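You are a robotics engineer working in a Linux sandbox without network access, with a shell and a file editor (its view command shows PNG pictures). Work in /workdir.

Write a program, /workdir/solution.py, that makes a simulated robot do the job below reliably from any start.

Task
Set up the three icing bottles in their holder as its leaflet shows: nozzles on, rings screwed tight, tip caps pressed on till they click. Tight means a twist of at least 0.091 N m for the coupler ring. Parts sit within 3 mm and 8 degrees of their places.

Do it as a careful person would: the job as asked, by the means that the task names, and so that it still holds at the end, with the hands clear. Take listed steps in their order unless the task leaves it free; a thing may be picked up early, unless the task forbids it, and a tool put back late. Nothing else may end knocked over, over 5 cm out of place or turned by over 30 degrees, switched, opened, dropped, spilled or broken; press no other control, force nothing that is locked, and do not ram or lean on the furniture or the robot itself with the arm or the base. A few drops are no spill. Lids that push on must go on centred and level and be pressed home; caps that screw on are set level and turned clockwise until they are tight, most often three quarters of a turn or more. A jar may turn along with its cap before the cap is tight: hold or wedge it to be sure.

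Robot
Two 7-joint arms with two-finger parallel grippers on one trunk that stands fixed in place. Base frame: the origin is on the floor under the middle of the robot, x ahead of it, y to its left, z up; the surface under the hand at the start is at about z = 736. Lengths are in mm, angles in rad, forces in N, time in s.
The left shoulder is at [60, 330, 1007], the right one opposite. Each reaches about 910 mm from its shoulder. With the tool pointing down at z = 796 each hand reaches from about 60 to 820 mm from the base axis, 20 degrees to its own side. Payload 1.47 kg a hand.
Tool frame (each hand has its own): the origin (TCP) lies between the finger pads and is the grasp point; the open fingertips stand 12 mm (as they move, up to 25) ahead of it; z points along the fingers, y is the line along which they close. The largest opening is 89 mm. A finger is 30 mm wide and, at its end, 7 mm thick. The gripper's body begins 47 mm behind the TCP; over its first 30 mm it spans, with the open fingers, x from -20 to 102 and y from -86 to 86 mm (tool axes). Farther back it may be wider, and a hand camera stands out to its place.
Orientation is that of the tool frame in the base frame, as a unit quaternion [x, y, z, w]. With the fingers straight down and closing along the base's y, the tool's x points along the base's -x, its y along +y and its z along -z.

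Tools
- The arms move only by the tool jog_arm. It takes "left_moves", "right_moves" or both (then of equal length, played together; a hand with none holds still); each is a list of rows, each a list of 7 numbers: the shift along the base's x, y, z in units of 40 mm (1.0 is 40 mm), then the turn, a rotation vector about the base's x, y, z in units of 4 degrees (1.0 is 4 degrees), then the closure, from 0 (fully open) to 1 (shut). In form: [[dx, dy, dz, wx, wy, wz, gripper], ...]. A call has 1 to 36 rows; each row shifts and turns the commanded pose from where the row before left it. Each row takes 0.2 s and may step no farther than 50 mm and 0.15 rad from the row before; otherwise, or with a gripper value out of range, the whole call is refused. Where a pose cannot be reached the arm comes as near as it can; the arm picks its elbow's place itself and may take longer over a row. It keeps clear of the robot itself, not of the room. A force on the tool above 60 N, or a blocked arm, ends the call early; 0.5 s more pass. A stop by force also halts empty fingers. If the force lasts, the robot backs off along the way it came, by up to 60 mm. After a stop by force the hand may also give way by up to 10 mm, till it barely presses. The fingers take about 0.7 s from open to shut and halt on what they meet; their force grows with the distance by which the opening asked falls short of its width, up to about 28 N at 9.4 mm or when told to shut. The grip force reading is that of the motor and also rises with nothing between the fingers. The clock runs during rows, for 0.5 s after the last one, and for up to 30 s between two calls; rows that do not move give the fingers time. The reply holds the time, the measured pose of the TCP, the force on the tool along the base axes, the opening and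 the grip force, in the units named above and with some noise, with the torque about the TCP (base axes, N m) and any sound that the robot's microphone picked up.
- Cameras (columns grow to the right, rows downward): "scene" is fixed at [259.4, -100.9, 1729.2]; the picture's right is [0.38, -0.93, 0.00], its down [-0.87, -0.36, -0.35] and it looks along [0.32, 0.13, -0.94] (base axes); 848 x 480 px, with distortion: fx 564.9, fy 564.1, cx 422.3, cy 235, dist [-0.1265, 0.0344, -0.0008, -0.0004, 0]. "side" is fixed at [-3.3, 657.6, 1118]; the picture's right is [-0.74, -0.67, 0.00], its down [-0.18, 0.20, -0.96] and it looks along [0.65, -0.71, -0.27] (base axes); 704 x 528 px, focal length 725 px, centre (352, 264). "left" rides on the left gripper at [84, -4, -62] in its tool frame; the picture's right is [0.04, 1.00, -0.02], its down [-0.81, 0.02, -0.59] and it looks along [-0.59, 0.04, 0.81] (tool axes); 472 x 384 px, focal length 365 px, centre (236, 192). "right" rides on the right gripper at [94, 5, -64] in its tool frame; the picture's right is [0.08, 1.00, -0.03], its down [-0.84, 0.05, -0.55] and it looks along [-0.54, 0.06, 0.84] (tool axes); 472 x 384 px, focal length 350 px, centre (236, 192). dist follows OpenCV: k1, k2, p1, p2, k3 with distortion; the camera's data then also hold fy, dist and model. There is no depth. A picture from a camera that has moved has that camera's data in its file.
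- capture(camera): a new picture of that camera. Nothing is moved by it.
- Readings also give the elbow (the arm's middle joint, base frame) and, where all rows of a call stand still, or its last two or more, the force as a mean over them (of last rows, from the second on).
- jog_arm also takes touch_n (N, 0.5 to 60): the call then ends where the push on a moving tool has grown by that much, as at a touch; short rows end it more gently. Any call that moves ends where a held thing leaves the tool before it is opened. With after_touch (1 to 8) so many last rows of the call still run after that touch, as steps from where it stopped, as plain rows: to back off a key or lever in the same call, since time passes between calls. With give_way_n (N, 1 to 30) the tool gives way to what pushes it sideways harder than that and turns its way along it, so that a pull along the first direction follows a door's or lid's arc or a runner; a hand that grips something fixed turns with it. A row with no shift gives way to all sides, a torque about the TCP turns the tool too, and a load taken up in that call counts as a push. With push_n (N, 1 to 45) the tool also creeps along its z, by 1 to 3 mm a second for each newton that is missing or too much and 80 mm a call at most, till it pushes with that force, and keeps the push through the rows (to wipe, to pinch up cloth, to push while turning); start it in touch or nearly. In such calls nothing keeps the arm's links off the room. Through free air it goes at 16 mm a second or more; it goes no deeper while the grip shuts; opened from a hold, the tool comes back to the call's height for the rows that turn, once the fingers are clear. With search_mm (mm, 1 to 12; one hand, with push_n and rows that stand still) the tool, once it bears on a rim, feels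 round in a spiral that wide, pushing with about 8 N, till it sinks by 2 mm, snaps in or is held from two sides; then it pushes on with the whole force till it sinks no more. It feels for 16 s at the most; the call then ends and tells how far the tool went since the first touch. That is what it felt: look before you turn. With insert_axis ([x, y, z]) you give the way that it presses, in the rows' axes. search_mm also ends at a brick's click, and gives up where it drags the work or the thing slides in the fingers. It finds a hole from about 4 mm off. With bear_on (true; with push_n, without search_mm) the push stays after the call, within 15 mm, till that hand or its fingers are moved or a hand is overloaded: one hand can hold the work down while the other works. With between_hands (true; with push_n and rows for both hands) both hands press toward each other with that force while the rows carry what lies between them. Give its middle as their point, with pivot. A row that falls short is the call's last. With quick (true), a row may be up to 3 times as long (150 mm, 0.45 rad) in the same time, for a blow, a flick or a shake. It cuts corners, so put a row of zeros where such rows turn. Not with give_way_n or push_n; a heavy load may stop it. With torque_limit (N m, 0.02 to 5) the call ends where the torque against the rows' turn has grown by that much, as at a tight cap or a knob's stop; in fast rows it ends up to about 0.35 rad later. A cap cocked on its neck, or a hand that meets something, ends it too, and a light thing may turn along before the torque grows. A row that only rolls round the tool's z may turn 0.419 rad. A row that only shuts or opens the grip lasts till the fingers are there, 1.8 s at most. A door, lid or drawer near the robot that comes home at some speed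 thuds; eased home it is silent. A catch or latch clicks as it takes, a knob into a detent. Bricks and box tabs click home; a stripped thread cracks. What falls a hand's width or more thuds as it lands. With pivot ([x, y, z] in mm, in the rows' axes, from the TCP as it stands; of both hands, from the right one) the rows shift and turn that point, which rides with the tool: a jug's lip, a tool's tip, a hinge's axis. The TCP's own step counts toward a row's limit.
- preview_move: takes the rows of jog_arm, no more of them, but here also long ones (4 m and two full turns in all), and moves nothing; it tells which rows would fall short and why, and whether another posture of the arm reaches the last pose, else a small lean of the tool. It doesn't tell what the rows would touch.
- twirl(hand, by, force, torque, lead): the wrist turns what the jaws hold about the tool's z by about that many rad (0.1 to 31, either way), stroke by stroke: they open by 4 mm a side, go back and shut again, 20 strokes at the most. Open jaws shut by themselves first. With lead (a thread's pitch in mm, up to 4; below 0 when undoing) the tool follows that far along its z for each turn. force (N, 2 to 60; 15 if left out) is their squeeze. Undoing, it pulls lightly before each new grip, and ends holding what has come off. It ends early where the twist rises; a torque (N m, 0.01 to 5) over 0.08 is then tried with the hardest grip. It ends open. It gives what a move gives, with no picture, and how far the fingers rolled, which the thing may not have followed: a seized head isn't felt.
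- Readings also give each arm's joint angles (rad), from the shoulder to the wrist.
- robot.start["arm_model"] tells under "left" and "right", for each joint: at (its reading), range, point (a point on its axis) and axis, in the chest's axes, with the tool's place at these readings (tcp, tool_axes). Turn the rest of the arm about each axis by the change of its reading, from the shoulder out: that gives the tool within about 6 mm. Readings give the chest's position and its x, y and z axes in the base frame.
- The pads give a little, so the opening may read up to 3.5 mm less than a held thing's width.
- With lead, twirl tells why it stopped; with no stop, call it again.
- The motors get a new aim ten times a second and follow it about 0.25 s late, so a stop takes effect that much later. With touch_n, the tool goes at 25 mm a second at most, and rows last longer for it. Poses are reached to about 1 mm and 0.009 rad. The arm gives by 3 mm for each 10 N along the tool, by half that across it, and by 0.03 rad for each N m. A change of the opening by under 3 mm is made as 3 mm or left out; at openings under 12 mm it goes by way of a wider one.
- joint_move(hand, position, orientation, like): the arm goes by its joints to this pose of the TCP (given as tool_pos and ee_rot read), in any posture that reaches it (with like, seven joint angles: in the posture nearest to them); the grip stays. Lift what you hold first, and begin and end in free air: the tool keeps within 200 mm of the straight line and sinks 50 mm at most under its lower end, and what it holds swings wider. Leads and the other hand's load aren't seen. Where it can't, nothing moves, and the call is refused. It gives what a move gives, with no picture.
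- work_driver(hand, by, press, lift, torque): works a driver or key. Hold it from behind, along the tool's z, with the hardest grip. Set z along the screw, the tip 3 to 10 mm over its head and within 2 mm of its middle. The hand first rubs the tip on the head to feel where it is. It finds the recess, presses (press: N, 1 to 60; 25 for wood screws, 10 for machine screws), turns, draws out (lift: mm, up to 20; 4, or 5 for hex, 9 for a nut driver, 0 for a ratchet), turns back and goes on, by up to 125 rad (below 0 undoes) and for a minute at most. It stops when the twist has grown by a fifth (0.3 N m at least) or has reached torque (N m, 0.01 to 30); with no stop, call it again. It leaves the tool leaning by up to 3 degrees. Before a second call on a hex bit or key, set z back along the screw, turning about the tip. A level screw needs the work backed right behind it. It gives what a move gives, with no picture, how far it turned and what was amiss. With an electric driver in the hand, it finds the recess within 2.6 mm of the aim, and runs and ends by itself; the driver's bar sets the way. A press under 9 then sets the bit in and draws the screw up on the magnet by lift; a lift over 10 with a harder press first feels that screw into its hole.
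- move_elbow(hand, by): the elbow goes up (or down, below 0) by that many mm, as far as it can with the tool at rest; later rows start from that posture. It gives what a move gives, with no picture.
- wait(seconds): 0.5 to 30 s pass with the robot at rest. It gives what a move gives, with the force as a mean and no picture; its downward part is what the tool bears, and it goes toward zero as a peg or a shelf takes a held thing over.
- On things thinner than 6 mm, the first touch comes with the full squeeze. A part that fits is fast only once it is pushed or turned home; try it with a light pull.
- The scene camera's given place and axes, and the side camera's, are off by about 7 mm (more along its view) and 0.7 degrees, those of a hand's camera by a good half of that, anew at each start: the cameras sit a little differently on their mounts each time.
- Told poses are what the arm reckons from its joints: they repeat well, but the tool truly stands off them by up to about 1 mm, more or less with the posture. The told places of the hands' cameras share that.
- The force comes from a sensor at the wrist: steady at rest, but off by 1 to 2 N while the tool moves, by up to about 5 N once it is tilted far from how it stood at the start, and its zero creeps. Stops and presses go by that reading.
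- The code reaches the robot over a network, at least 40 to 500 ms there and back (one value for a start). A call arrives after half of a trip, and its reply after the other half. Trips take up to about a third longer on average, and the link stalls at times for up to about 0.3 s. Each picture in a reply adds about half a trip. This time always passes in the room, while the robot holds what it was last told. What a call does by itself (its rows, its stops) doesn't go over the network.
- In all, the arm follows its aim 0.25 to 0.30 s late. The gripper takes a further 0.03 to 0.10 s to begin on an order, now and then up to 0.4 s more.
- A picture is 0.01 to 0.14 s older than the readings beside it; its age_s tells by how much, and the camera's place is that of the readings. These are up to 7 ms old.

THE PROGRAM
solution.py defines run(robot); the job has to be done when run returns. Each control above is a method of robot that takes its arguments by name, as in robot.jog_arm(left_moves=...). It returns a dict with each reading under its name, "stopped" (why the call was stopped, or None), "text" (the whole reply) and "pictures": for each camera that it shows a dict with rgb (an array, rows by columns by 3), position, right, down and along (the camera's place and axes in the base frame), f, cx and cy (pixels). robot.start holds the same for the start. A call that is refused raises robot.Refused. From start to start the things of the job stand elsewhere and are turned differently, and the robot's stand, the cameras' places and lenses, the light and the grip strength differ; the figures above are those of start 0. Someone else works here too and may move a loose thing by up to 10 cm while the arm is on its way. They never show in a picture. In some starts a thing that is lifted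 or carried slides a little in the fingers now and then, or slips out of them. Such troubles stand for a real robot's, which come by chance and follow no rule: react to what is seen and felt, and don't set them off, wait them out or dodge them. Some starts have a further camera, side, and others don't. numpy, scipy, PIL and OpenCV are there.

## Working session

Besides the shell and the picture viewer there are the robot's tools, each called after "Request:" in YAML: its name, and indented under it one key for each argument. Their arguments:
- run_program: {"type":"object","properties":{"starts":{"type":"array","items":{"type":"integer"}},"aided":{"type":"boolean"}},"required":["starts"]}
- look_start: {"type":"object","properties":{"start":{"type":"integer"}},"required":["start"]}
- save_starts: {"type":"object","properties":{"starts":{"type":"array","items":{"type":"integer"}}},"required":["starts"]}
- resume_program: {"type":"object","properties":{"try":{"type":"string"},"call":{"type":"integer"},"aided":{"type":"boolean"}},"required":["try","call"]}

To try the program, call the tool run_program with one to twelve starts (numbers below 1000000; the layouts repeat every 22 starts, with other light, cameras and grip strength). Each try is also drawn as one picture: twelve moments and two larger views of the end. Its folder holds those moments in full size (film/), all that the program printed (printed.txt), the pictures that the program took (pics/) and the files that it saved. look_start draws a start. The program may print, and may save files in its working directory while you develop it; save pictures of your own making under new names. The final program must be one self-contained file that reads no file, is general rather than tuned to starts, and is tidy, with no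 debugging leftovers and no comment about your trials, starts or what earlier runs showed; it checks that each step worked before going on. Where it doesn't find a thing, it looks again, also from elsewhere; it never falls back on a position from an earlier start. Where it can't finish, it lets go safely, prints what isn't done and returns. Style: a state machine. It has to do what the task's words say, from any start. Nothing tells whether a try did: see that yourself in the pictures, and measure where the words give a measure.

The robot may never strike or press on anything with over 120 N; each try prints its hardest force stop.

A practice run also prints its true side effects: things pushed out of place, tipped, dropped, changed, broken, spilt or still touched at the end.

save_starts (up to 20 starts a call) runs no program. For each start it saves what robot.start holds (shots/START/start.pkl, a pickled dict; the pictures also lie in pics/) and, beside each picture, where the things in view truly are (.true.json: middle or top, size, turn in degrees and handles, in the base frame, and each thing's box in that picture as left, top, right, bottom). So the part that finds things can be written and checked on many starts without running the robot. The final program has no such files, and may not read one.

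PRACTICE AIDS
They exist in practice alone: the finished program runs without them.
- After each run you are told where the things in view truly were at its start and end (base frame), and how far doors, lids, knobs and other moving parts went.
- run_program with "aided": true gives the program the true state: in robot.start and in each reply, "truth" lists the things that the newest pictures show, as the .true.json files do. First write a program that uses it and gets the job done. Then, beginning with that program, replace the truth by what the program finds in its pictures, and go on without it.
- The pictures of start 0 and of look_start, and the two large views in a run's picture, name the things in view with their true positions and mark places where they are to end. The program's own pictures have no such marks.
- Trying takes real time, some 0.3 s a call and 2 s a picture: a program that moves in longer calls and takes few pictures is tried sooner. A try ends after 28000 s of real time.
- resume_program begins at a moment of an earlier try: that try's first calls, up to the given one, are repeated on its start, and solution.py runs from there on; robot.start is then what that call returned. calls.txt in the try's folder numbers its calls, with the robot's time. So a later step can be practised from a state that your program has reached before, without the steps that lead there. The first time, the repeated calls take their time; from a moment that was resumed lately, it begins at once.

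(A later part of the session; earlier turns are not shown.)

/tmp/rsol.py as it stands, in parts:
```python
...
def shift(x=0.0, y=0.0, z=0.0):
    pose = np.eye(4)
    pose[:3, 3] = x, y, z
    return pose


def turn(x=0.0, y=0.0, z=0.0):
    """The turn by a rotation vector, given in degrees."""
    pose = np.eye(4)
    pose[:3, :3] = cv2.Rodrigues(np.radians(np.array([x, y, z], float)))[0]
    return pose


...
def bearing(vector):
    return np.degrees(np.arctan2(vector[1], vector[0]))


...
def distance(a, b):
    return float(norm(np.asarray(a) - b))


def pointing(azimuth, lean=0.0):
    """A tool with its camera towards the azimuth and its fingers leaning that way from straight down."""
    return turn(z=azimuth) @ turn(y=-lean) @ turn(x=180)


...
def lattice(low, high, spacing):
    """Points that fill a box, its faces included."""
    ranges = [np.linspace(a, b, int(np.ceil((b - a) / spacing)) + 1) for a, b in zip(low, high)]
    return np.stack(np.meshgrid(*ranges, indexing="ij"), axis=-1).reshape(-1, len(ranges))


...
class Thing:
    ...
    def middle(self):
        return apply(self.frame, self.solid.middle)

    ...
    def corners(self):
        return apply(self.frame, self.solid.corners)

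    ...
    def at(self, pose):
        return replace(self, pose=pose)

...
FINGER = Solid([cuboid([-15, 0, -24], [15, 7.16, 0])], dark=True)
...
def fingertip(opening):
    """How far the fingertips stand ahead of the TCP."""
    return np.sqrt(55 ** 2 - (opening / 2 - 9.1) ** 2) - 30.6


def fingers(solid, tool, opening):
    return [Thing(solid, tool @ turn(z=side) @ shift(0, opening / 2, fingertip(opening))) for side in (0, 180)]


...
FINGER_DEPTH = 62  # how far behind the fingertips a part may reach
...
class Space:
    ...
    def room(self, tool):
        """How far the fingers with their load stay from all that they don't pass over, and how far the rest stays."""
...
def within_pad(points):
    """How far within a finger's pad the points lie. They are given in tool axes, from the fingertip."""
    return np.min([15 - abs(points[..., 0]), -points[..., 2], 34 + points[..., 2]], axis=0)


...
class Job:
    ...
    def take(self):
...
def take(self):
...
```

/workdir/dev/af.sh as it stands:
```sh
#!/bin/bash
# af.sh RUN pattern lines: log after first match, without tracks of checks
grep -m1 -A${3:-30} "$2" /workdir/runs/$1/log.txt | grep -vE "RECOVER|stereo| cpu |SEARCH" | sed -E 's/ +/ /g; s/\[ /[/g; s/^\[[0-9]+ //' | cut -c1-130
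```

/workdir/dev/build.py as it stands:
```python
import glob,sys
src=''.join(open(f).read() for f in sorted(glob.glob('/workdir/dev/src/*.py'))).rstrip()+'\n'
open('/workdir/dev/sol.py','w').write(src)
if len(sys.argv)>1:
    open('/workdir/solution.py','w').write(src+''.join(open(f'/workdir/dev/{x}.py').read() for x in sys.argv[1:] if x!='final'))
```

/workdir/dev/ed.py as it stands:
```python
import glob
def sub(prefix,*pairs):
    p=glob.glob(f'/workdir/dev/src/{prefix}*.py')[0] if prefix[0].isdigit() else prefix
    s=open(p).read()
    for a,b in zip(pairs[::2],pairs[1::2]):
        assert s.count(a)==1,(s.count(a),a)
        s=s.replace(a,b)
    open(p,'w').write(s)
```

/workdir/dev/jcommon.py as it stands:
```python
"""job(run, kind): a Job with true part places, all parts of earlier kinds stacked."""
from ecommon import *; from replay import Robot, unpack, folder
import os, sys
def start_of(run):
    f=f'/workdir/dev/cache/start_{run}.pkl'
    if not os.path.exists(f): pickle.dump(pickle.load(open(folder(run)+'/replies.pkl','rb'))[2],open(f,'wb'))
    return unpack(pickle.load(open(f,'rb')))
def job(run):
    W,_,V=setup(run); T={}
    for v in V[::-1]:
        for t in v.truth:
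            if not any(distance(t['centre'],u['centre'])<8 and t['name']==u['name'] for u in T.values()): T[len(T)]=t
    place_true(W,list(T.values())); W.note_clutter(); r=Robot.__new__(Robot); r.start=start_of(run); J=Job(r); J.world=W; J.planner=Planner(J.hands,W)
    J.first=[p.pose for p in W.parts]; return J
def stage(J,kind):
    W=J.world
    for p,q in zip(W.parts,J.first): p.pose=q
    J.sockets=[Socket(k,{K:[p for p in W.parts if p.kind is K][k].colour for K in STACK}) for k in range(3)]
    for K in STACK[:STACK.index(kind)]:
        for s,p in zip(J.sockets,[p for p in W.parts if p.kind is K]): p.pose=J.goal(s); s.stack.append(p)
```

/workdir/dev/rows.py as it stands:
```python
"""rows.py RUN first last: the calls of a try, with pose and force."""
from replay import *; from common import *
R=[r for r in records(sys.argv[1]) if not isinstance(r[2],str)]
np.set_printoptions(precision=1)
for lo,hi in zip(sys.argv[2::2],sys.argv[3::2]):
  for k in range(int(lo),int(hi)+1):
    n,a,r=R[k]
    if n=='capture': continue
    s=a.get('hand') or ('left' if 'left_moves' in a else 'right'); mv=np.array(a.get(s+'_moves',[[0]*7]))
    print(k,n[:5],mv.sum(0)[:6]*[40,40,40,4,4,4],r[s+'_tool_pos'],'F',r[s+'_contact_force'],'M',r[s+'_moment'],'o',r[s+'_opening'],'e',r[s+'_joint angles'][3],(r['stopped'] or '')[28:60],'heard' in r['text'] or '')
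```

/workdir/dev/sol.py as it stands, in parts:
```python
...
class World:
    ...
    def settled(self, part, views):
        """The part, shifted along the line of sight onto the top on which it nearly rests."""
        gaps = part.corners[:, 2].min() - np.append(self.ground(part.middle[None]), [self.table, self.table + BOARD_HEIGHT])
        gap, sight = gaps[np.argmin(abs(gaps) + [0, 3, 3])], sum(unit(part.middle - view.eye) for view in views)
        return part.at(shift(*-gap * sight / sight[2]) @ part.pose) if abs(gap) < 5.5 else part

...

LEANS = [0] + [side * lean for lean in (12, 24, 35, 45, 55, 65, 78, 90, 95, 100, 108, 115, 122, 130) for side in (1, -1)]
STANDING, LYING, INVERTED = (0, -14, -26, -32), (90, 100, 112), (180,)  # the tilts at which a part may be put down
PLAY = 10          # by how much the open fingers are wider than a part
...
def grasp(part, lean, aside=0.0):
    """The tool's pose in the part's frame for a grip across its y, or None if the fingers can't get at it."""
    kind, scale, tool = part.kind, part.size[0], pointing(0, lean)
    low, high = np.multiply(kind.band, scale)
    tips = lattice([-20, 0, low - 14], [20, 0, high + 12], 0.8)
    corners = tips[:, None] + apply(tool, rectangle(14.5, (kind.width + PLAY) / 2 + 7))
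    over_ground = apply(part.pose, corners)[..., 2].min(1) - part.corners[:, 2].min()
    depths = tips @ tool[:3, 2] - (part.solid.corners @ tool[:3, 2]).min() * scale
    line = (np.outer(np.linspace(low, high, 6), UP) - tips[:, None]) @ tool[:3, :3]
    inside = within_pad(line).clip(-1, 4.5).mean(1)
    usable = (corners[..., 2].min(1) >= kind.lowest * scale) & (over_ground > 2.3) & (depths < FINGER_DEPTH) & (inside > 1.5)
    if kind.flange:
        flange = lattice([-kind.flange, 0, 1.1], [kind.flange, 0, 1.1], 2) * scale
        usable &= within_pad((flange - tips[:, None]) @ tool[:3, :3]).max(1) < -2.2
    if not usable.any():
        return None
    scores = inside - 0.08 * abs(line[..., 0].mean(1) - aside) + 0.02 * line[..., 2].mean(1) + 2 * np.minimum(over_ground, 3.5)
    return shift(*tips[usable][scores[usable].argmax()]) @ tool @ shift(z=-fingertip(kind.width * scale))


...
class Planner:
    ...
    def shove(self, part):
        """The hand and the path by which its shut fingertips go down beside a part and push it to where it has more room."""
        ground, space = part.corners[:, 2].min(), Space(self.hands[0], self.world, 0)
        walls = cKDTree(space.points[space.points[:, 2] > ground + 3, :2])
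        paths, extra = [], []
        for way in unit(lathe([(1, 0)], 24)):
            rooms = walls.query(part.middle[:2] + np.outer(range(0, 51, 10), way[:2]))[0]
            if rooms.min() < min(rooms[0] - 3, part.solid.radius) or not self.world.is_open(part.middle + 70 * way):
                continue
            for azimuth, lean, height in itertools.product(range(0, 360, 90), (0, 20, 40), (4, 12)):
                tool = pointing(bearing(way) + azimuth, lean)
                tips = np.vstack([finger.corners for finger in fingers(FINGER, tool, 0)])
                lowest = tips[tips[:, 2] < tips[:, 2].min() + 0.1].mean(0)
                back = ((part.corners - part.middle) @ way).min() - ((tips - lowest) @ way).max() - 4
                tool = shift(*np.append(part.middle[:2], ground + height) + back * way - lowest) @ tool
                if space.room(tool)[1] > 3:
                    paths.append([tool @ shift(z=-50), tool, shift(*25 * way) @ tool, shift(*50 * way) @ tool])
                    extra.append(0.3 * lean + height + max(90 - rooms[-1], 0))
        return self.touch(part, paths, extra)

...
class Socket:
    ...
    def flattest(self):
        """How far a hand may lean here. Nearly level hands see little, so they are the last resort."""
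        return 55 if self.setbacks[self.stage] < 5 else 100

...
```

```bash
cat /tmp/a.txt /tmp/b.txt; ps aux | grep t28 | head
```

```text
0.0 [ 705. -234.] room 40 tilt 102 yaw -66: 90>32 DIRECT0 9s
0.1 [ 647. -160.] room 24 tilt 102 yaw 138: 95>32 DIRECT0 9s
0.2 [ 719. -168.] room 53 tilt 180 yaw 175: nudge[ 719. -126.] nudge[719. -83.] nudge[698. -46.] nudge[661. -68.] nudge[691. -38.] nudge[721.  -7.] LOOP 41s
1.0 [ 614. -191.] room 53 tilt 102 yaw 152: 90>32 DIRECT0 13s
1.1 [ 609. -333.] room 26 tilt 102 yaw 163: nudge[ 598. -292.] 90>32 DIRECT0 17s
1.2 [ 618. -464.] room 32 tilt 102 yaw 101: 95>32 DIRECT0 11s
2.0 [ 732. -341.] room 32 tilt 102 yaw -98: 90>32 DIRECT0 6s
2.1 [ 731. -131.] room 33 tilt 102 yaw -158: 95>32 DIRECT24 7s
2.2 [ 695. -126.] room 47 tilt 102 yaw -176: 90>32 DIRECT24 9s
3.0 [ 738. -307.] room 38 tilt 102 yaw 156: 95>32 DIRECT0 6s
3.1 [ 631. -219.] room 32 tilt 102 yaw 141: 95>32 DIRECT0 6s
3.2 [ 659. -294.] room 32 tilt 180 yaw 102: nudge[ 670. -335.] nudge[ 670. -293.] nudge[ 700. -263.] nudge[ 689. -304.] nudge[ 732. -304.] nudge[ 753. -267.] LOOP 29s
4.0 [ 766. -184.] room 34 tilt 102 yaw 136: 90>32 DIRECT12 7s
4.1 [ 650. -194.] room 51 tilt 102 yaw -35: 90>32 DIRECT12 8s
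4.2 [612. -58.] room 35 tilt 102 yaw -21: 95>32 DIRECT0 8s
5.0 [ 677. -201.] room 23 tilt 102 yaw -160: 95>32 DIRECT0 5s
5.1 [ 753. -222.] room 28 tilt 102 yaw -47: 100>32 DIRECT0 3s
5.2 [ 713. -163.] room 35 tilt 102 yaw -70: 95>32 DIRECT0 6s
6.0 [ 415. -394.] room 64 tilt 102 yaw 119: 95>32 DIRECT0 6s
6.1 [ 665. -237.] room 71 tilt 102 yaw 3: 95>32 DIRECT0 6s
6.2 [ 615. -177.] room 33 tilt 180 yaw -54: nudge[ 645. -207.] nudge[ 688. -207.] nudge[ 729. -196.] nudge[ 750. -160.] nudge[ 720. -190.] nudge[ 741. -153.] LOOP 40s
7.0 [563. -15.] room 56 tilt 102 yaw -46: 95>32 DIRECT12 11s
7.1 [ 789. -268.] room 142 tilt 102 yaw 109: nudge[ 747. -268.] 95>32 DIRECT0 9s
7.2 [ 529. -118.] room 39 tilt 102 yaw 58: 95>32 DIRECT0 10s
8.0 [ 728. -107.] room 34 tilt 102 yaw 87: -108>90 90>32 DIRECT0 15s
8.1 [ 620. -189.] room 56 tilt 102 yaw 152: 90>32 DIRECT12 10s
8.2 [ 595. -263.] room 62 tilt 102 yaw 142: 90>32 DIRECT12 8s
9.0 [ 530. -119.] room 77 tilt 102 yaw -30: 90>32 DIRECT0 12s
9.1 [693. -76.] room 19 tilt 102 yaw 175: STUCK 11s
9.2 [794. -18.] room 15 tilt 102 yaw -105: STUCK 6s
10.0 [ 611. -244.] room 23 tilt 180 yaw 49: nudge[ 633. -280.] nudge[ 633. -323.] nudge[ 633. -365.] nudge[ 590. -365.] nudge[ 548. -365.] nudge[ 505. -365.] LOOP 35s
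10.1 [ 628. -219.] room 43 tilt 180 yaw 52: nudge[ 671. -219.] nudge[ 630. -230.] nudge[ 671. -219.] nudge[ 630. -230.] nudge[ 671. -219.] nudge[ 630. -230.] LOOP 35s
10.2 [ 685. -324.] room 37 tilt 180 yaw 110: nudge[ 642. -324.] nudge[ 642. -366.] nudge[ 600. -366.] nudge[ 557. -366.] nudge[ 515. -366.] nudge[ 472. -366.] LOOP 29s
11.0 [ 721. -187.] room 43 tilt 90 yaw -26: 90>32 DIRECT0 8s
11.1 [ 690. -386.] room 44 tilt 90 yaw -176: DIRECT-45 0s
11.2 [ 615. -230.] room 66 tilt 180 yaw -176: nudge[ 574. -241.] nudge[ 615. -230.] nudge[ 574. -241.] nudge[ 615. -230.] nudge[ 574. -241.] nudge[ 615. -230.] LOOP 37s
12.0 [589. -19.] room 47 tilt 90 yaw 1: 78>26 DIRECT0 23s
12.1 [ 702. -188.] room 42 tilt 180 yaw 169: nudge[ 691. -147.] nudge[ 702. -188.] nudge[ 691. -147.] nudge[ 702. -188.] nudge[ 691. -147.] nudge[ 702. -188.] LOOP 31s
12.2 [604.  25.] room 29 tilt 180 yaw -46: nudge[641.  46.] nudge[682.  57.] nudge[712.  87.] nudge[749. 108.] nudge[770. 145.] nudge[791. 182.] LOOP 53s
13.0 [ 572. -195.] room 34 tilt 180 yaw 103: nudge[ 531. -206.] nudge[ 490. -217.] nudge[ 479. -176.] nudge[ 468. -135.] nudge[ 437. -165.] nudge[ 401. -186.] LOOP 33s
13.1 [ 689. -156.] room 55 tilt 180 yaw -174: nudge[ 710. -119.] nudge[731. -83.] nudge[742. -42.] nudge[753.  -1.] nudge[723. -31.] nudge[734. -72.] LOOP 41s
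13.2 [469.  17.] room 58 tilt 90 yaw -7: -100>90 DIRECT55 14s
14.0 [ 490. -429.] room 115 tilt 180 yaw -163: nudge[ 448. -418.] nudge[ 459. -459.] nudge[ 470. -418.] nudge[ 459. -459.] nudge[ 470. -418.] nudge[ 459. -459.] LOOP 13s
14.1 [ 672. -218.] room 30 tilt 180 yaw 23: nudge[ 713. -207.] nudge[ 754. -196.] nudge[ 743. -155.] nudge[ 784. -144.] nudge[ 821. -123.] nudge[ 791. -153.] LOOP 33s
14.2 [601.  35.] room 47 tilt 180 yaw -161: nudge[644.  35.] nudge[601.  35.] nudge[644.  35.] nudge[601.  35.] nudge[644.  35.] nudge[601.  35.] LOOP 50s
15.0 [ 569. -175.] room 24 tilt 180 yaw 53: nudge[ 527. -175.] nudge[ 563. -196.] nudge[ 522. -185.] nudge[ 485. -164.] nudge[ 449. -142.] nudge[ 419. -112.] LOOP 37s
15.1 [ 790. -202.] room 44 tilt 180 yaw -33: nudge[ 801. -243.] nudge[ 801. -201.] nudge[ 812. -242.] nudge[ 812. -199.] nudge[ 823. -240.] nudge[ 823. -198.] LOOP 29s
15.2 [ 771. -258.] room 45 tilt 90 yaw 73: 95>32 DIRECT0 6s
16.0 [645. -87.] room 18 tilt 180 yaw 8: STUCK 10s
16.1 [ 588. -248.] room 48 tilt 180 yaw -121: nudge[ 547. -259.] nudge[ 506. -270.] nudge[ 485. -307.] nudge[ 485. -350.] nudge[ 485. -307.] nudge[ 485. -350.] LOOP 21s
16.2 [ 627. -315.] room 69 tilt 90 yaw -158: DIRECT-45 0s
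17.0 [ 544. -286.] room 27 tilt 180 yaw 139: nudge[ 581. -307.] nudge[ 581. -350.] nudge[ 539. -350.] nudge[ 496. -350.] nudge[ 454. -350.] nudge[ 413. -339.] LOOP 14s
17.1 [ 534. -122.] room 60 tilt 90 yaw -143: DIRECT-55 0s
17.2 [ 547. -295.] room 68 tilt 90 yaw -156: DIRECT-35 0s
18.0 [ 628. -229.] room 27 tilt 90 yaw -157: DIRECT-45 0s
agent     8458  0.0  0.0   4320  2684 ?        S    11:51   0:00 grep t28
```

```bash
cd /workdir/dev; for s in 28 29; do grep -A4 NUDGE ../runs/020_start$s/log.txt | grep -v cpu | cut -c1-130 | head -16; done
```

```text
[872 #441] NUDGE
[899 #449] SEARCH
[911 #457]   stereo [739.5  14.9 760. ]
[911 #457]   found black nozzle 0.74 err [ 0.2  1.2 -0.7] tilt 102/103 doubtful
[911 #457] STUDY
--
[936 #471] NUDGE
[961 #479] SEARCH
[973 #487]   stereo [773.2  -3.6 760. ]
[973 #487]   found black nozzle 0.67 err [-0.5  0.6 -0.7] tilt 102/102 doubtful
[973 #487] STUDY
--
[999 #501] NUDGE
[1021 #507]   touch 4 left [ 7.5 -7.4 -3.6] F [-0.2 -0.1  0.4]
[1021 #507] >>> nudge: the black nozzle could not be pushed aside
[1021 #507] RECOVER
[311 #198] NUDGE
[326 #203]   touch 4 left [26.7  7.4  0.2] F [-0.1  0.1  0.6]
[326 #203] >>> nudge: the black nozzle could not be pushed aside
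[326 #203] RECOVER
[329 #206] SEARCH
--
[356 #225] NUDGE
[379 #233] SEARCH
[390 #241]   stereo [ 823.9 -172.4  753.4]
[390 #241]   found black nozzle 0.77 err [ 0.1 -0.7 -0.3] tilt 102/102 doubtful
[390 #241] STUDY
--
[405 #252] NUDGE
[423 #258]   touch 4 left [21.2 -6.5 -2.5] F [-0.5  0.5  2.3]
[423 #258] >>> nudge: the black nozzle could not be pushed aside
[423 #258] RECOVER
```

```bash
cd /workdir/dev; ps aux | grep t28 | grep -v grep | wc -l; python3 rows.py 020_start29 200 204 255 259; python3 rows.py 020_start28 444 448 505 508; ./af.sh 020_start29 "dropped the black" 12
```

```text
0
200 joint [0 0 0 0 0 0] [756.0, -186.2, 898.6] F [0.4, 0.6, 0.3] M [-0.07, 0.07, -0.03] o 0.0 e 1.447  
201 jog_a [ -0.8  -1.1 -73.8  -0.3   0.2   0.1] [754.3, -189.0, 824.0] F [-0.2, -0.7, 0.4] M [0.04, 0.0, -0.02] o 0.0 e 1.499  
202 jog_a [ 17.4   6.1 -46.2   0.3   0.   -0. ] [772.1, -182.8, 777.7] F [0.0, 0.2, 0.5] M [-0.03, 0.03, -0.03] o 0.0 e 1.386  
203 jog_a [47.9 12.9  0.1 -0.  -0.   0. ] [793.3, -177.3, 777.6] F [-0.1, 0.1, 0.6] M [-0.01, 0.02, -0.02] o 0.0 e 1.23 ): the force on the tool changed 
204 jog_a [0. 0. 0. 0. 0. 0.] [793.4, -177.2, 777.7] F [0.1, 0.0, 0.6] M [0.01, 0.05, -0.01] o 10.1 e 1.23  
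255 joint [0 0 0 0 0 0] [743.9, -157.7, 898.4] F [0.3, -0.2, 0.3] M [0.04, 0.06, 0.0] o 0.0 e 1.396  
256 jog_a [ -0.   -0.3 -73.6   0.   -0.1   0.1] [743.9, -158.1, 824.9] F [0.2, -0.1, 0.4] M [0.03, 0.05, -0.01] o 0.0 e 1.457  
257 jog_a [ 16.5  -4.3 -47.1   0.1   0.2   0.1] [760.7, -161.9, 778.3] F [-0.2, 0.2, 0.4] M [-0.02, 0.0, -0.02] o 0.0 e 1.353  
258 jog_a [ 48.  -13.5  -0.5   0.   -0.1  -0.1] [787.5, -168.9, 780.3] F [-0.5, 0.5, 2.3] M [-0.07, 0.02, -0.03] o 0.0 e 1.185 ): the force on the tool changed 
259 jog_a [0. 0. 0. 0. 0. 0.] [788.0, -168.0, 780.9] F [0.1, 0.9, 3.8] M [0.0, -0.02, 0.01] o 9.5 e 1.187  
444 joint [0 0 0 0 0 0] [682.9, 30.4, 904.8] F [0.0, 0.1, 0.2] M [-0.09, 0.0, -0.02] o 0.0 e 1.532  
445 jog_a [ -0.2  -0.3 -81.5  -0.1  -0.1   0.2] [682.6, 29.3, 823.3] F [-0.2, -0.1, 0.6] M [-0.04, 0.0, 0.0] o 0.0 e 1.59  
446 jog_a [ 16.6  -3.6 -47.    0.   -0.    0.1] [699.9, 26.5, 777.3] F [-0.1, 0.2, 0.3] M [-0.11, 0.0, -0.02] o 0.0 e 1.496  
447 jog_a [ 47.6 -13.8  -1.    0.   -0.    0.1] [747.9, 12.2, 775.8] F [-0.1, 0.3, 0.3] M [-0.11, 0.0, -0.03] o 0.0 e 1.152  
448 jog_a [-48.7  13.5   0.5   0.   -0.    0.1] [698.8, 25.9, 776.2] F [-0.3, 0.3, 0.2] M [-0.13, -0.03, -0.02] o 0.0 e 1.503  
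505 jog_a [  0.    0.5 -82.   -0.2   0.   -0.1] [716.1, 68.2, 822.5] F [-0.3, 0.2, -0.2] M [-0.12, -0.04, 0.01] o 0.0 e 1.471  
506 jog_a [ 12.  -12.9 -46.2   0.1  -0.1   0.2] [728.1, 55.4, 776.7] F [-0.1, 0.5, 0.3] M [-0.15, 0.01, -0.03] o 0.0 e 1.375  
507 jog_a [ 35.4 -35.4  -0.4   0.1   0.1   0.2] [756.0, 27.4, 779.9] F [-0.2, -0.1, 0.4] M [-0.07, 0.0, 0.0] o 0.0 e 1.11 ): the force on the tool changed 
508 jog_a [0. 0. 0. 0. 0. 0.] [756.3, 27.1, 781.2] F [-0.5, -0.3, 2.2] M [-0.11, -0.03, -0.02] o 10.0 e 1.11  
#135] >>> take: dropped the black nozzle on purpose from 73
#145] found black nozzle 0.78 err [0. 0.5 -1.2] tilt 102/103 doubtful
#145] STUDY
#156] found black nozzle 0.70 err [0.1 0.4 -1.2] tilt 102/103 doubtful
#156] TAKE gold nozzle right lean 24 cost 18 socket 0 
#161] track gold nozzle 0.83 by [-0. -0. -0. -0. 0. 0.] err [-0.1 -0.1 -1. ] tilt 0/0
#163] track gold nozzle 0.75 by [-0. -0.2 -0. 0. -0. 0. ] err [-0.1 -0.3 -1. ] tilt 0/0
#167] PUT_ON
#171] load 0.80 by [-0.2 0.3 -0. -0.1 -0.3 -0. ] err [0.2 -0.6 -1.1] tilt 0/0 open 16.8
#171] track blue bottle 0.96 by [0.1 -1.3 0. 0. 0. 0. ] err [0.4 -0.6 -0.2] tilt 0/0
```

```bash
cd /workdir/dev; cat > /tmp/p.py <<'EOF'
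import ed
ed.sub('60',
'''LEANS = [0] + [side * lean for lean in (12, 24, 35, 45, 55, 65, 78, 90, 95, 100, 108, 115, 122, 130) for side in (1, -1)]
''','''LEANS = [0] + [side * lean for lean in (12, 24, 35, 45, 55, 65, 78, 90, 95, 100, 110, 125, 140, 155) for side in (1, -1)] + [180]
LEVEL = 100        # the greatest lean with which a part can still be set upright
''',
'''    usable = (corners[..., 2].min(1) >= kind.lowest * scale) & (over_ground > 2.3) & (depths < FINGER_DEPTH) & (inside > 1.5)
    if kind.flange:
        flange = lattice([-kind.flange, 0, 1.1], [kind.flange, 0, 1.1], 2) * scale
        usable &= within_pad((flange - tips[:, None]) @ tool[:3, :3]).max(1) < -2.2
    if not usable.any():
        return None
    scores = inside - 0.08 * abs(line[..., 0].mean(1) - aside) + 0.02 * line[..., 2].mean(1) + 2 * np.minimum(over_ground, 3.5)
''','''    neat = corners[..., 2].min(1) >= kind.lowest * scale
    if kind.flange:
        flange = lattice([-kind.flange, 0, 1.1], [kind.flange, 0, 1.1], 2) * scale
        neat &= within_pad((flange - tips[:, None]) @ tool[:3, :3]).max(1) < -2.2
    usable = (neat | (abs(lean) > LEVEL)) & (over_ground > 2.3) & (depths < FINGER_DEPTH) & (inside > 1.5)
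    if not usable.any():
        return None
    scores = inside - 0.08 * abs(line[..., 0].mean(1) - aside) + 0.02 * line[..., 2].mean(1)
    scores += 2 * np.minimum(over_ground, 3.5) + 2 * neat
''',
'''        """The hand and the path by which its shut fingertips go down beside a part and push it to where it has more room."""''',
'''        """The hand and the path by which its shut fingers go down beside a part and sweep it to where it is easier to take."""''',
'''            for azimuth, lean, height in itertools.product(range(0, 360, 90), (0, 20, 40), (4, 12)):
                tool = pointing(bearing(way) + azimuth, lean)
                tips = np.vstack([finger.corners for finger in fingers(FINGER, tool, 0)])
                lowest = tips[tips[:, 2] < tips[:, 2].min() + 0.1].mean(0)
                back = ((part.corners - part.middle) @ way).min() - ((tips - lowest) @ way).max() - 4
                tool = shift(*np.append(part.middle[:2], ground + height) + back * way - lowest) @ tool
                if space.room(tool)[1] > 3:
                    paths.append([tool @ shift(z=-50), tool, shift(*25 * way) @ tool, shift(*50 * way) @ tool])
                    extra.append(0.3 * lean + height + max(90 - rooms[-1], 0))
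''','''            reach = min(distance((part.middle + 50 * way)[:2], hand.chain.shoulder[:2]) for hand in self.hands)
            for side, lean, roll, height in itertools.product(range(-40, 41, 20), (0, 18, 36), (0, 180), (4, 12)):
                tool = turn(*way * side) @ pointing(bearing(-way), lean) @ turn(z=roll) @ shift(z=-fingertip(0))
                tips = np.vstack([finger.corners for finger in fingers(FINGER, tool, 0)])
                back = ((part.corners - part.middle) @ way).min() - (tips @ way).max() - 6
                tool = shift(*np.append(part.middle[:2], ground + height - tips[:, 2].min()) + back * way) @ tool
                paths.append([shift(z=20) @ tool @ shift(z=-30), tool, shift(*28 * way) @ tool, shift(*56 * way) @ tool])
                extra.append(0.3 * (lean + abs(side)) + height + max(70 - rooms[-1], 0) + 0.5 * max(abs(reach - 500), 100))
''')
ed.sub('70','return 55 if self.setbacks[self.stage] < 5 else 100','return 55 if self.setbacks[self.stage] < 5 else LEVEL')
ed.sub('45','''        return part.at(shift(*-gap * sight / sight[2]) @ part.pose) if abs(gap) < 5.5 else part''',
'''        return part.at(shift(*(gap.clip(-0.8, 0.8) - gap) * sight / sight[2]) @ part.pose) if abs(gap) < 5.5 else part''')
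EOF
cp /tmp/p.py p_.py; python3 p_.py; rm p_.py; python3 build.py; export OMP_NUM_THREADS=1 OPENBLAS_NUM_THREADS=1; (timeout 540 python3 t28.py nozzle only 0 3 7 9 20 21 22 23 > /tmp/a.txt 2>&1 &  timeout 540 python3 t28.py ring 10 17 > /tmp/b.txt 2>&1; wait); cat /tmp/a.txt /tmp/b.txt
```

```text
0.0 [ 705. -234.] room 40 tilt 102 yaw -66: 90>32 DIRECT0 9s
0.1 [ 647. -160.] room 24 tilt 102 yaw 138: 95>32 DIRECT0 9s
0.2 [ 719. -168.] room 53 tilt 180 yaw 175: -140>112 90>32 DIRECT0 19s
3.0 [ 738. -307.] room 38 tilt 102 yaw 156: 95>32 DIRECT0 5s
3.1 [ 631. -219.] room 32 tilt 102 yaw 141: 95>32 DIRECT0 5s
3.2 [ 659. -294.] room 32 tilt 180 yaw 102: -125>112 95>32 DIRECT12 14s
7.0 [563. -15.] room 56 tilt 102 yaw -46: 95>32 DIRECT12 11s
7.1 [ 789. -268.] room 142 tilt 102 yaw 109: nudge[ 742. -268.] 95>32 DIRECT0 6s
7.2 [ 529. -118.] room 39 tilt 102 yaw 58: 95>32 DIRECT0 10s
9.0 [ 530. -119.] room 77 tilt 102 yaw -30: 90>32 DIRECT0 12s
9.1 [693. -76.] room 19 tilt 102 yaw 175: nudge[645. -76.] -110>90 90>32 DIRECT24 25s
9.2 [794. -18.] room 15 tilt 102 yaw -105: STUCK 18s
20.0 [ 832. -146.] room 13 tilt 102 yaw 26: 155>100 90>32 DIRECT0 18s
20.1 [ 630. -212.] room 27 tilt 102 yaw -130: 95>32 DIRECT24 9s
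20.2 [ 539. -381.] room 88 tilt 102 yaw -67: 95>32 DIRECT12 10s
21.0 [ 534. -204.] room 21 tilt 102 yaw -108: -110>90 95>32 DIRECT0 19s
21.1 [ 786. -337.] room 52 tilt 102 yaw 159: 95>32 DIRECT0 6s
21.2 [ 647. -185.] room 40 tilt 180 yaw -86: -125>112 95>32 DIRECT0 23s
22.0 [ 602. -334.] room 54 tilt 102 yaw -4: 90>32 DIRECT12 9s
22.1 [ 680. -113.] room 61 tilt 102 yaw -141: 90>32 DIRECT0 9s
22.2 [ 633. -200.] room 42 tilt 102 yaw 152: 90>32 DIRECT0 10s
23.0 [ 728. -143.] room 32 tilt 102 yaw -53: 95>32 DIRECT0 7s
23.1 [ 798. -147.] room 27 tilt 102 yaw 149: nudge[ 757. -123.] 95>32 DIRECT0 7s
23.2 [686. -55.] room 24 tilt 102 yaw -54: 95>32 DIRECT0 5s
10.0 [ 611. -244.] room 23 tilt 180 yaw 49: -125>100 DIRECT-35 8s
10.1 [ 628. -219.] room 43 tilt 180 yaw 52: -140>112 DIRECT-55 9s
10.2 [ 685. -324.] room 37 tilt 180 yaw 110: -125>100 DIRECT-35 5s
11.0 [ 721. -187.] room 43 tilt 90 yaw -26: 90>32 DIRECT0 8s
11.1 [ 690. -386.] room 44 tilt 90 yaw -176: DIRECT-45 0s
11.2 [ 615. -230.] room 66 tilt 180 yaw -176: -140>112 65>14 DIRECT0 27s
12.0 [589. -19.] room 47 tilt 90 yaw 1: 78>26 DIRECT0 20s
12.1 [ 702. -188.] room 42 tilt 180 yaw 169: -140>112 DIRECT55 6s
12.2 [604.  25.] room 29 tilt 180 yaw -46: -140>112 DIRECT-55 9s
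13.0 [ 572. -195.] room 34 tilt 180 yaw 103: -140>112 65>14 DIRECT0 31s
13.1 [ 689. -156.] room 55 tilt 180 yaw -174: -140>112 65>14 DIRECT0 36s
13.2 [469.  17.] room 58 tilt 90 yaw -7: -100>90 DIRECT55 14s
14.0 [ 490. -429.] room 115 tilt 180 yaw -163: -125>100 DIRECT55 7s
14.1 [ 672. -218.] room 30 tilt 180 yaw 23: -140>112 DIRECT-35 12s
14.2 [601.  35.] room 47 tilt 180 yaw -161: -125>100 -65>32 DIRECT0 37s
15.0 [ 569. -175.] room 24 tilt 180 yaw 53: -140>112 DIRECT-35 11s
15.1 [ 790. -202.] room 44 tilt 180 yaw -33: -140>112 DIRECT-35 6s
15.2 [ 771. -258.] room 45 tilt 90 yaw 73: 95>32 DIRECT0 8s
16.0 [645. -87.] room 18 tilt 180 yaw 8: -125>100 65>14 DIRECT0 34s
16.1 [ 588. -248.] room 48 tilt 180 yaw -121: -125>100 65>14 DIRECT0 28s
16.2 [ 627. -315.] room 69 tilt 90 yaw -158: DIRECT-45 0s
```

```bash
cd /workdir/dev; python3 - <<'EOF'
import ed
ed.sub('70','''        return self.hand.closure == 1 and -4.5 < self.hand.opening - part.kind.width * self.world.scale < 2.5
''','''        by_flange = part.kind.flange and abs(self.plan.lean) > LEVEL
        return self.hand.closure == 1 and -4.5 < self.hand.opening - part.kind.width * self.world.scale < (7 if by_flange else 2.5)
''')
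EOF
python3 build.py; ./af.sh 020_start28 "dropped the .* bottle" 22; cat src/40_finding.py | sed -n 1,75p
```

```text
#91] >>> take: dropped the blue bottle on purpose from 73
#128] found blue bottle 0.58 err [-11.4 29.1 -5.2] tilt 99/81 doubtful
#128] STUDY
#137] >>> study: the blue bottle is not where it seemed to be
#144] found blue bottle 0.53 err [-1. 1.5 4.6] tilt 85/81 doubtful
#144] STUDY
#153] >>> study: the blue bottle is not where it seemed to be
#160] found blue bottle 0.65 err [0.5 0.6 -1.1] tilt 82/81 doubtful
#160] STUDY
# ---------------------------------------------------------------------------------------------
# Finding things
# ---------------------------------------------------------------------------------------------

USUAL_TABLE = 736.0


def peaks(points, scores, apart, count, least):
    """The numbers of the best points that lie apart from each other."""
    scores, chosen = scores.copy(), []
    while len(chosen) < count and scores.max(initial=least) > least:
        chosen.append(scores.argmax())
        scores[norm(points[:, :2] - points[chosen[-1], :2], axis=1) < apart] = least
    return chosen


class TableMap:
    """The scene camera's picture, redrawn on a grid that lies on the table."""
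    CELL = 4
    LOW, HIGH = (160, -860), (1080, 860)

    def __init__(self, view, height):
        self.view, self.height = view, height
        self.shape = tuple(np.subtract(self.HIGH, self.LOW) // self.CELL + 1)
        self.points = lattice(self.LOW + (height,), self.HIGH + (height,), self.CELL)
        seen = view.shows(self.points)
        view.camera.table = np.median(tint(view.colours(self.points[seen & (abs(self.points[:, 0] - 600) < 250)])), axis=0)
        tints = cv2.GaussianBlur(view.tints(self.points).reshape(*self.shape, 3), (0, 0), 0.7).reshape(-1, 3)
        self.redness = tints[:, 1]
        self.bare = seen & (norm(tints[:, 1:] - [-0.02, 0], axis=1) < 0.11)
        hull = cv2.convexHull(cv2.findNonZero(self.grid(self.regions(self.opened(self.bare, 12))[0])))
        self.top = seen & (cv2.fillConvexPoly(np.zeros(self.shape, np.uint8), hull, 1).ravel() > 0)
        self.wood = self.top & (WOOD_SHADE.misfit(tints) < 9) & ~self.bare

    def grid(self, mask):
        return mask.reshape(self.shape).astype(np.uint8)

    def depth(self, mask):
        """How far inside the mask each point lies."""
        return cv2.distanceTransform(self.grid(mask), cv2.DIST_L2, 5).ravel().astype(float) * self.CELL

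    def grown(self, mask, by):
        return self.depth(~mask) <= by

    def opened(self, mask, radius):
        return self.grown(self.depth(mask) > radius, radius)

    def regions(self, mask, area=0):
        """The connected regions of at least this area, the largest first."""
        _, labels, stats, _ = cv2.connectedComponentsWithStats(self.grid(mask))
        areas = stats[1:, cv2.CC_STAT_AREA] * self.CELL ** 2
        return [labels.ravel() == k + 1 for k in np.argsort(-areas) if areas[k] >= area]

    def behind(self, things):
        return np.any([thing.hides(self.points, self.view.eye) for thing in things], axis=0)

    def cells(self, points):
        """The numbers of the grid points at which the picture shows these points."""
        eye = self.view.eye
        on_table = eye + (points - eye) * (self.height - eye[2]) / (points[..., 2:] - eye[2])
        index = np.round((on_table[..., :2] - self.LOW) / self.CELL).astype(int)
        return np.ravel_multi_index((index[..., 0], index[..., 1]), self.shape, mode="clip")

    def find_holder(self, before=None):
        """Looks for the holder anywhere, or near where it stood before."""
        centres = self.points[(self.depth(~self.opened(self.bare, 12)) > 22) & self.grown(self.wood, 45 if before else 30)]
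        yaws, sizes = range(0, 360, 4), (0.94, 1.01)
        if before:
            centres = centres[norm(centres - before.foot, axis=1) < 180]
            yaws, sizes = bearing(before.pose[:, 0]) + np.arange(-88, 89, 2), before.size[:1]
        tiles = np.floor(centres[:, :2] / 150) @ [100, 1]
        found = []
        for tile in np.unique(tiles):
            places = self.view.onto(self.view.project(centres[tiles == tile]), self.height + DOTS[0, 2]) - UP * DOTS[0, 2]
            for yaw, size in itertools.product(yaws, sizes):
```

```bash
cd /workdir/dev; cat src/30_views.py
```

```text
# ---------------------------------------------------------------------------------------------
# Pictures, and matching shapes to them
# ---------------------------------------------------------------------------------------------

DIRECTIONS = 12
BORDER = 160


@dataclass(eq=False)
class Camera:
    """What has been learnt of a camera: how it sits off its told place, and how it shows the table."""
    mount: np.ndarray = field(default_factory=lambda: np.eye(4))
    table: np.ndarray = None


class View:
    """One picture, with the place that it was taken from."""

    def __init__(self, camera, picture, tool=None, opening=None):
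        self.camera, self.tool, self.opening = camera, tool, opening
        self.focal = picture["f"]
        self.centre = np.array([picture["cx"], picture["cy"]]) - 0.5
        self.told = shift(*picture["position"])
        axes = np.column_stack([picture[name] for name in ("right", "down", "along")])
        self.told[:3, :3] = Rotation.from_matrix(axes).as_matrix()
        rgb = np.asarray(picture["rgb"], np.float32)
        if picture.get("dist") is not None:
            lens, ideal = (np.array([[self.focal, 0, self.centre[0]], [0, fy, self.centre[1]], [0, 0, 1]])
                           for fy in (picture["fy"], self.focal))
            maps = cv2.initUndistortRectifyMap(lens, np.array(picture["dist"]), None, ideal, rgb.shape[1::-1], cv2.CV_32F)
            rgb = cv2.remap(rgb, *maps, cv2.INTER_CUBIC, borderMode=cv2.BORDER_REPLICATE)
        self.image = cv2.GaussianBlur(rgb, (0, 0), 0.7)
        self.screens = [] if tool is None else fingers(FINGER_SHADE, tool, opening)

    @property
    def pose(self):
        return self.told @ self.camera.mount

    @property
    def eye(self):
        return self.pose[:3, 3]

    def project(self, points):
        local = apply(inv(self.pose), points)
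        return local[..., :2] / np.maximum(local[..., 2:], 1) * self.focal + self.centre

    def rays(self, pixels):
        return np.insert((np.asarray(pixels, float) - self.centre) / self.focal, 2, 1, axis=-1) @ self.pose[:3, :3].T

    def onto(self, pixels, height):
        """The points at this height that the pixels show."""
        rays = self.rays(pixels)
        return self.eye + rays * (height - self.eye[2]) / np.minimum(rays[..., 2:], -1e-3)

    def shows(self, points, blockers=(), margin=3):
        pixels = self.project(points)
        shown = ((pixels > margin) & (pixels < np.array(self.image.shape[1::-1]) - 1 - margin)).all(1)
        for blocker in blockers:
            shown[shown] = ~blocker.hides(points[shown], self.eye)
        return shown

    def colours(self, points):
        return sample(self.image, self.project(points))

    def tints(self, points):
        return tint(self.colours(points)) - self.camera.table

    @cached_property
    def slopes(self):
        """The colour's slopes to the right and downward. Hue counts more than brightness, which shadows change."""
        vivid = 2 * self.image - 1.4 * self.image.mean(2, keepdims=True)
        return np.dstack([cv2.Sobel(vivid, -1, *order, scale=1 / 8) for order in ((1, 0), (0, 1))])

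    @cached_property
    def contrast(self):
        """For each pixel, the strength of the colour step and the direction across it."""
        steps = ((self.slopes[..., :3] + 1j * self.slopes[..., 3:]) ** 2).sum(2)
        return np.sqrt(np.abs(steps)), np.angle(steps) / 2

    @cached_property
    def grain(self):
        return float(np.median(self.contrast[0]))

    def certainty(self, strength):
        """How surely a colour step of this strength is an edge, from 0 to 1."""
        return np.clip((strength - 2 * self.grain - 0.5) / (2 * self.grain + 3), 0, 1)

    @cached_property
    def edges(self):
        """For each direction, a map of how near an edge of that direction is. The maps have a border."""
        strength, angle = self.contrast
        pixels = np.dstack(np.indices(strength.shape)[::-1])
        across = np.dstack([np.cos(angle), np.sin(angle)])
        crest = (strength >= sample(strength, pixels + across)) & (strength >= sample(strength, pixels - across))
        thin = self.certainty(strength) * crest
        maps = []
        for k in range(DIRECTIONS):
            near = (thin * np.clip(6 * np.cos(angle - k * np.pi / DIRECTIONS) ** 2 - 4.6, 0, 1)).astype(np.float32)
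            for fading, shape in ((0.9, cv2.MORPH_CROSS), (0.6, cv2.MORPH_RECT), (0.4, cv2.MORPH_CROSS)):
                near = np.maximum(near, fading * cv2.dilate(near, cv2.getStructuringElement(shape, (3, 3))))
            maps.append(np.pad(near * 255, BORDER).astype(np.uint8))
        return np.array(maps)

    @cached_property
    def roundness(self):
        """A map of where edges of all directions lie close together, as they do around a small thing."""
        maps = [cv2.boxFilter(edges[BORDER:-BORDER, BORDER:-BORDER], cv2.CV_32F, (self.window,) * 2) for edges in self.edges]
        return np.sort(maps, axis=0)[:DIRECTIONS * 2 // 3].mean(0) / 255

    @property
    def window(self):
        return 19 if self.tool is None else 39

    @cached_property
    def background(self):
        """Each pixel's tint, and how likely the table or wood is to have it."""
        tints = tint(self.image) - self.camera.table
        return tints, np.exp(-TABLE_SHADE.misfit(tints) / 2) + np.exp(-WOOD_SHADE.misfit(tints) / 2) + 0.02

    def share(self, shade):
        """A map of how much of each pixel's neighbourhood has this shade."""
        tints, background = self.background
        likely = np.exp(-shade.misfit(tints) / 2)
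        return cv2.GaussianBlur((likely / (likely + background)).astype(np.float32), (0, 0), self.window / 6)

    def lines(self, thing, blockers=None):
        """A thing's edge points, how their pixels move across the edge when they move, and their darker side."""
        solid, frame, pose = thing.solid, thing.frame, self.pose
        index = solid.outline(apply(inv(frame), self.eye))
        if blockers is not None:
            index = index[self.shows(apply(frame, solid.points[index]), blockers)]
        points = apply(frame, solid.points[index])
        across = np.cross(self.eye - points, solid.tangents[index] @ frame[:3, :3].T)
        depth = (points - self.eye) @ pose[:3, 2]
        rates = across * (self.focal / (depth * norm(across @ pose[:3, :2], axis=1) + 1e-9))[:, None]
        return points, rates, np.sign((rates @ frame[:3, :3] * solid.darkening[index]).sum(1))

    def outermost(self, thing, points):
        """Which edge points have nothing of the thing behind them."""
        return ~thing.hides(2 * points - self.eye, self.eye)

    def measure(self, thing, reach, blockers):
        """The visible lines, with how many pixels off each point an edge lies and how sure that edge is."""
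        points, rates, darker = self.lines(thing, blockers)
        if not len(points):
            return points, rates, darker, np.zeros(0), np.zeros(0)
        across = unit(rates @ self.pose[:3, :2])[:, None]
        offsets = np.arange(-np.ceil(reach) - 1, np.ceil(reach) + 1.5)
        slopes = sample(self.slopes, self.project(points)[:, None] + across * offsets[:, None])
        step = slopes[..., :3] * across[..., :1] + slopes[..., 3:] * across[..., 1:]
        strength = norm(step, axis=2)
        sure = self.certainty(strength) * np.clip(6 * (strength / (norm(slopes, axis=2) + 1e-6)) ** 2 - 4.2, 0, 1)
        sure *= step.sum(2) * darker[:, None] <= 0
        before, here, after = strength[:, :-2], strength[:, 1:-1], strength[:, 2:]
        sure = sure[:, 1:-1] * ((here > before) & (here >= after))
        off = offsets[1:-1] + np.clip((after - before) / np.maximum(4 * here - 2 * (before + after), 1e-6), -0.5, 0.5)
        best = np.arange(len(points)), (sure * np.sqrt(here) * np.exp(-(off / reach) ** 2)).argmax(1)
        return points, rates, darker, off[best], sure[best]

    def agreement(self, thing, blockers):
        """For each visible line point: how well it lies on an edge, and whether it is of a hollow or the outer outline."""
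        points, rates, darker, off, sure = self.measure(thing, 2, self.screens + list(blockers))
        closeness = np.exp(-0.5 * off ** 2 / (0.8 ** 2 + (0.3 * norm(rates, axis=1)) ** 2))
        return sure * closeness, darker != 0, self.outermost(thing, points)


def tint(rgb):
    """Brightness, redness and blueness, on a scale on which a colour cast is a plain offset."""
    logs = np.log(np.maximum(rgb, 0) + 8)
    return np.stack([logs.mean(-1), logs[..., 0] - logs[..., 1], logs[..., 2] - logs[..., 1]], axis=-1)


def sample(image, pixels):
    """The picture's values at fractional pixels."""
    count = pixels.size // 2
    rows = np.zeros((count // 256 + 1, 256, 2), np.float32)
    rows.ravel()[:pixels.size] = pixels.ravel()
    values = cv2.remap(image, rows, None, cv2.INTER_LINEAR, borderMode=cv2.BORDER_REPLICATE)
    return values.reshape(rows.size // 2, -1)[:count].reshape(pixels.shape[:-1] + image.shape[2:])


def scan(thing, views, shifts, samples=70):
    """How well the pictures' edges agree with the thing, for each of many small shifts."""
    total = np.zeros(len(shifts))
    for view in views:
        points, rates, _ = view.lines(thing, view.screens)
        if len(points) < 20:
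            continue
        some = np.linspace(0, len(points) - 1, samples).astype(int)
        direction = np.round(bearing((rates[some] @ view.pose[:3, :2]).T) / 180 * DIRECTIONS).astype(int) % DIRECTIONS
        _, rows, columns = view.edges.shape
        index = np.round(view.project(points[some]) + BORDER).astype(int) @ [1, columns] + direction * rows * columns
        moves = np.round(view.project(thing.middle + shifts) - view.project(thing.middle))
        moves = np.clip(moves, -BORDER, BORDER).astype(int) @ [1, columns]
        total += view.edges.ravel()[moves[:, None] + index].mean(1)
    return total / 255 / len(views)


def freedom(place=(0, 0, 0), angle=(0, 0, 0), axes=np.eye(3), growth=(), mount=(0, 0)):
    """The ways in which a fit may change a thing's pose and size and the camera's mount, each by its likely amount."""
    ways = np.zeros((12 + len(growth), 15))
    ways[:3, :3], ways[3:6, 3:6] = (axes * place).T, (axes * angle).T
    ways[6:12, 9:] = np.diag(np.repeat(mount, 3))
    ways[12:, 6:9] = np.reshape(growth, (-1, 3))
    return ways[ways.any(1)]


def fit(thing, views, ways, reaches=(4, 3, 2, 1.5), blockers=()):
    """The thing, changed in the given ways until its lines lie on the pictures' edges."""
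    amounts = np.zeros(len(ways))
    calibrating = ways[:, 9:].any()
    for reach in reaches:
        rows, errors, weights = [], [], []
        for view in views:
            bodies = [(thing, view.screens + list(blockers))]
            if calibrating and view.tool is not None:
                bodies += [(finger, []) for finger in fingers(FINGER, view.tool, view.opening)]
            for body, others in bodies:
                points, rates, _, off, sure = view.measure(body, reach, others)
                axes, camera = body.pose[:3, :3], view.pose[:3, :3]
                own = np.hstack([rates, np.radians(np.cross(points - body.middle, rates)),
                                 (rates @ axes) * ((points - body.foot) @ axes)])
                mount = np.hstack([rates @ camera, np.radians(np.cross(points - view.eye, rates)) @ camera])
                rows.append(np.hstack([own * (body is thing), -mount]) @ ways.T)
                errors.append(off)
                weights.append(sure)
        rows, errors, weights = np.vstack(rows), np.concatenate(errors), np.concatenate(weights)
        change = np.zeros(len(ways))
        for spread in reach * np.array([1, 0.5, 0.3, 0.3]):
            trusted = rows.T * weights / (1 + ((errors - rows @ change) / spread) ** 2) ** 2 / reach ** 2
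            change = np.linalg.solve(trusted @ rows + np.eye(len(ways)), trusted @ errors - amounts)
        amounts += change
        step = change @ ways
        thing = replace(thing, pose=moved(thing.pose, step[:6], thing.middle), size=thing.size * (1 + step[6:9]))
        if calibrating:
            views[0].camera.mount = views[0].camera.mount @ shift(*step[9:12]) @ turn(*step[12:])
    return thing


def support(thing, views, blockers=(), hidden=0.5):
    """The share of the thing's outline and hollows that lies on edges. What is hidden counts so much against it."""
    found = wanted = 0
    for view in views:
        points, _, darker = view.lines(thing)
        wanted += hidden * ((darker != 0) | view.outermost(thing, points)).sum()
        agreement, hollow, outer = view.agreement(thing, blockers)
        wanted += (1 - hidden) * (hollow | outer).sum()
        found += agreement[hollow | outer].sum()
    return found / max(wanted, 1)


def evidence(thing, views, blockers):
    """Like the support, but fair between poses that show more or fewer inner lines."""
    agreement, _, outer = np.hstack([view.agreement(thing, blockers) for view in views])
    return (agreement - 0.3 * (1 - outer)).sum() / max(outer.sum(), 1)
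```

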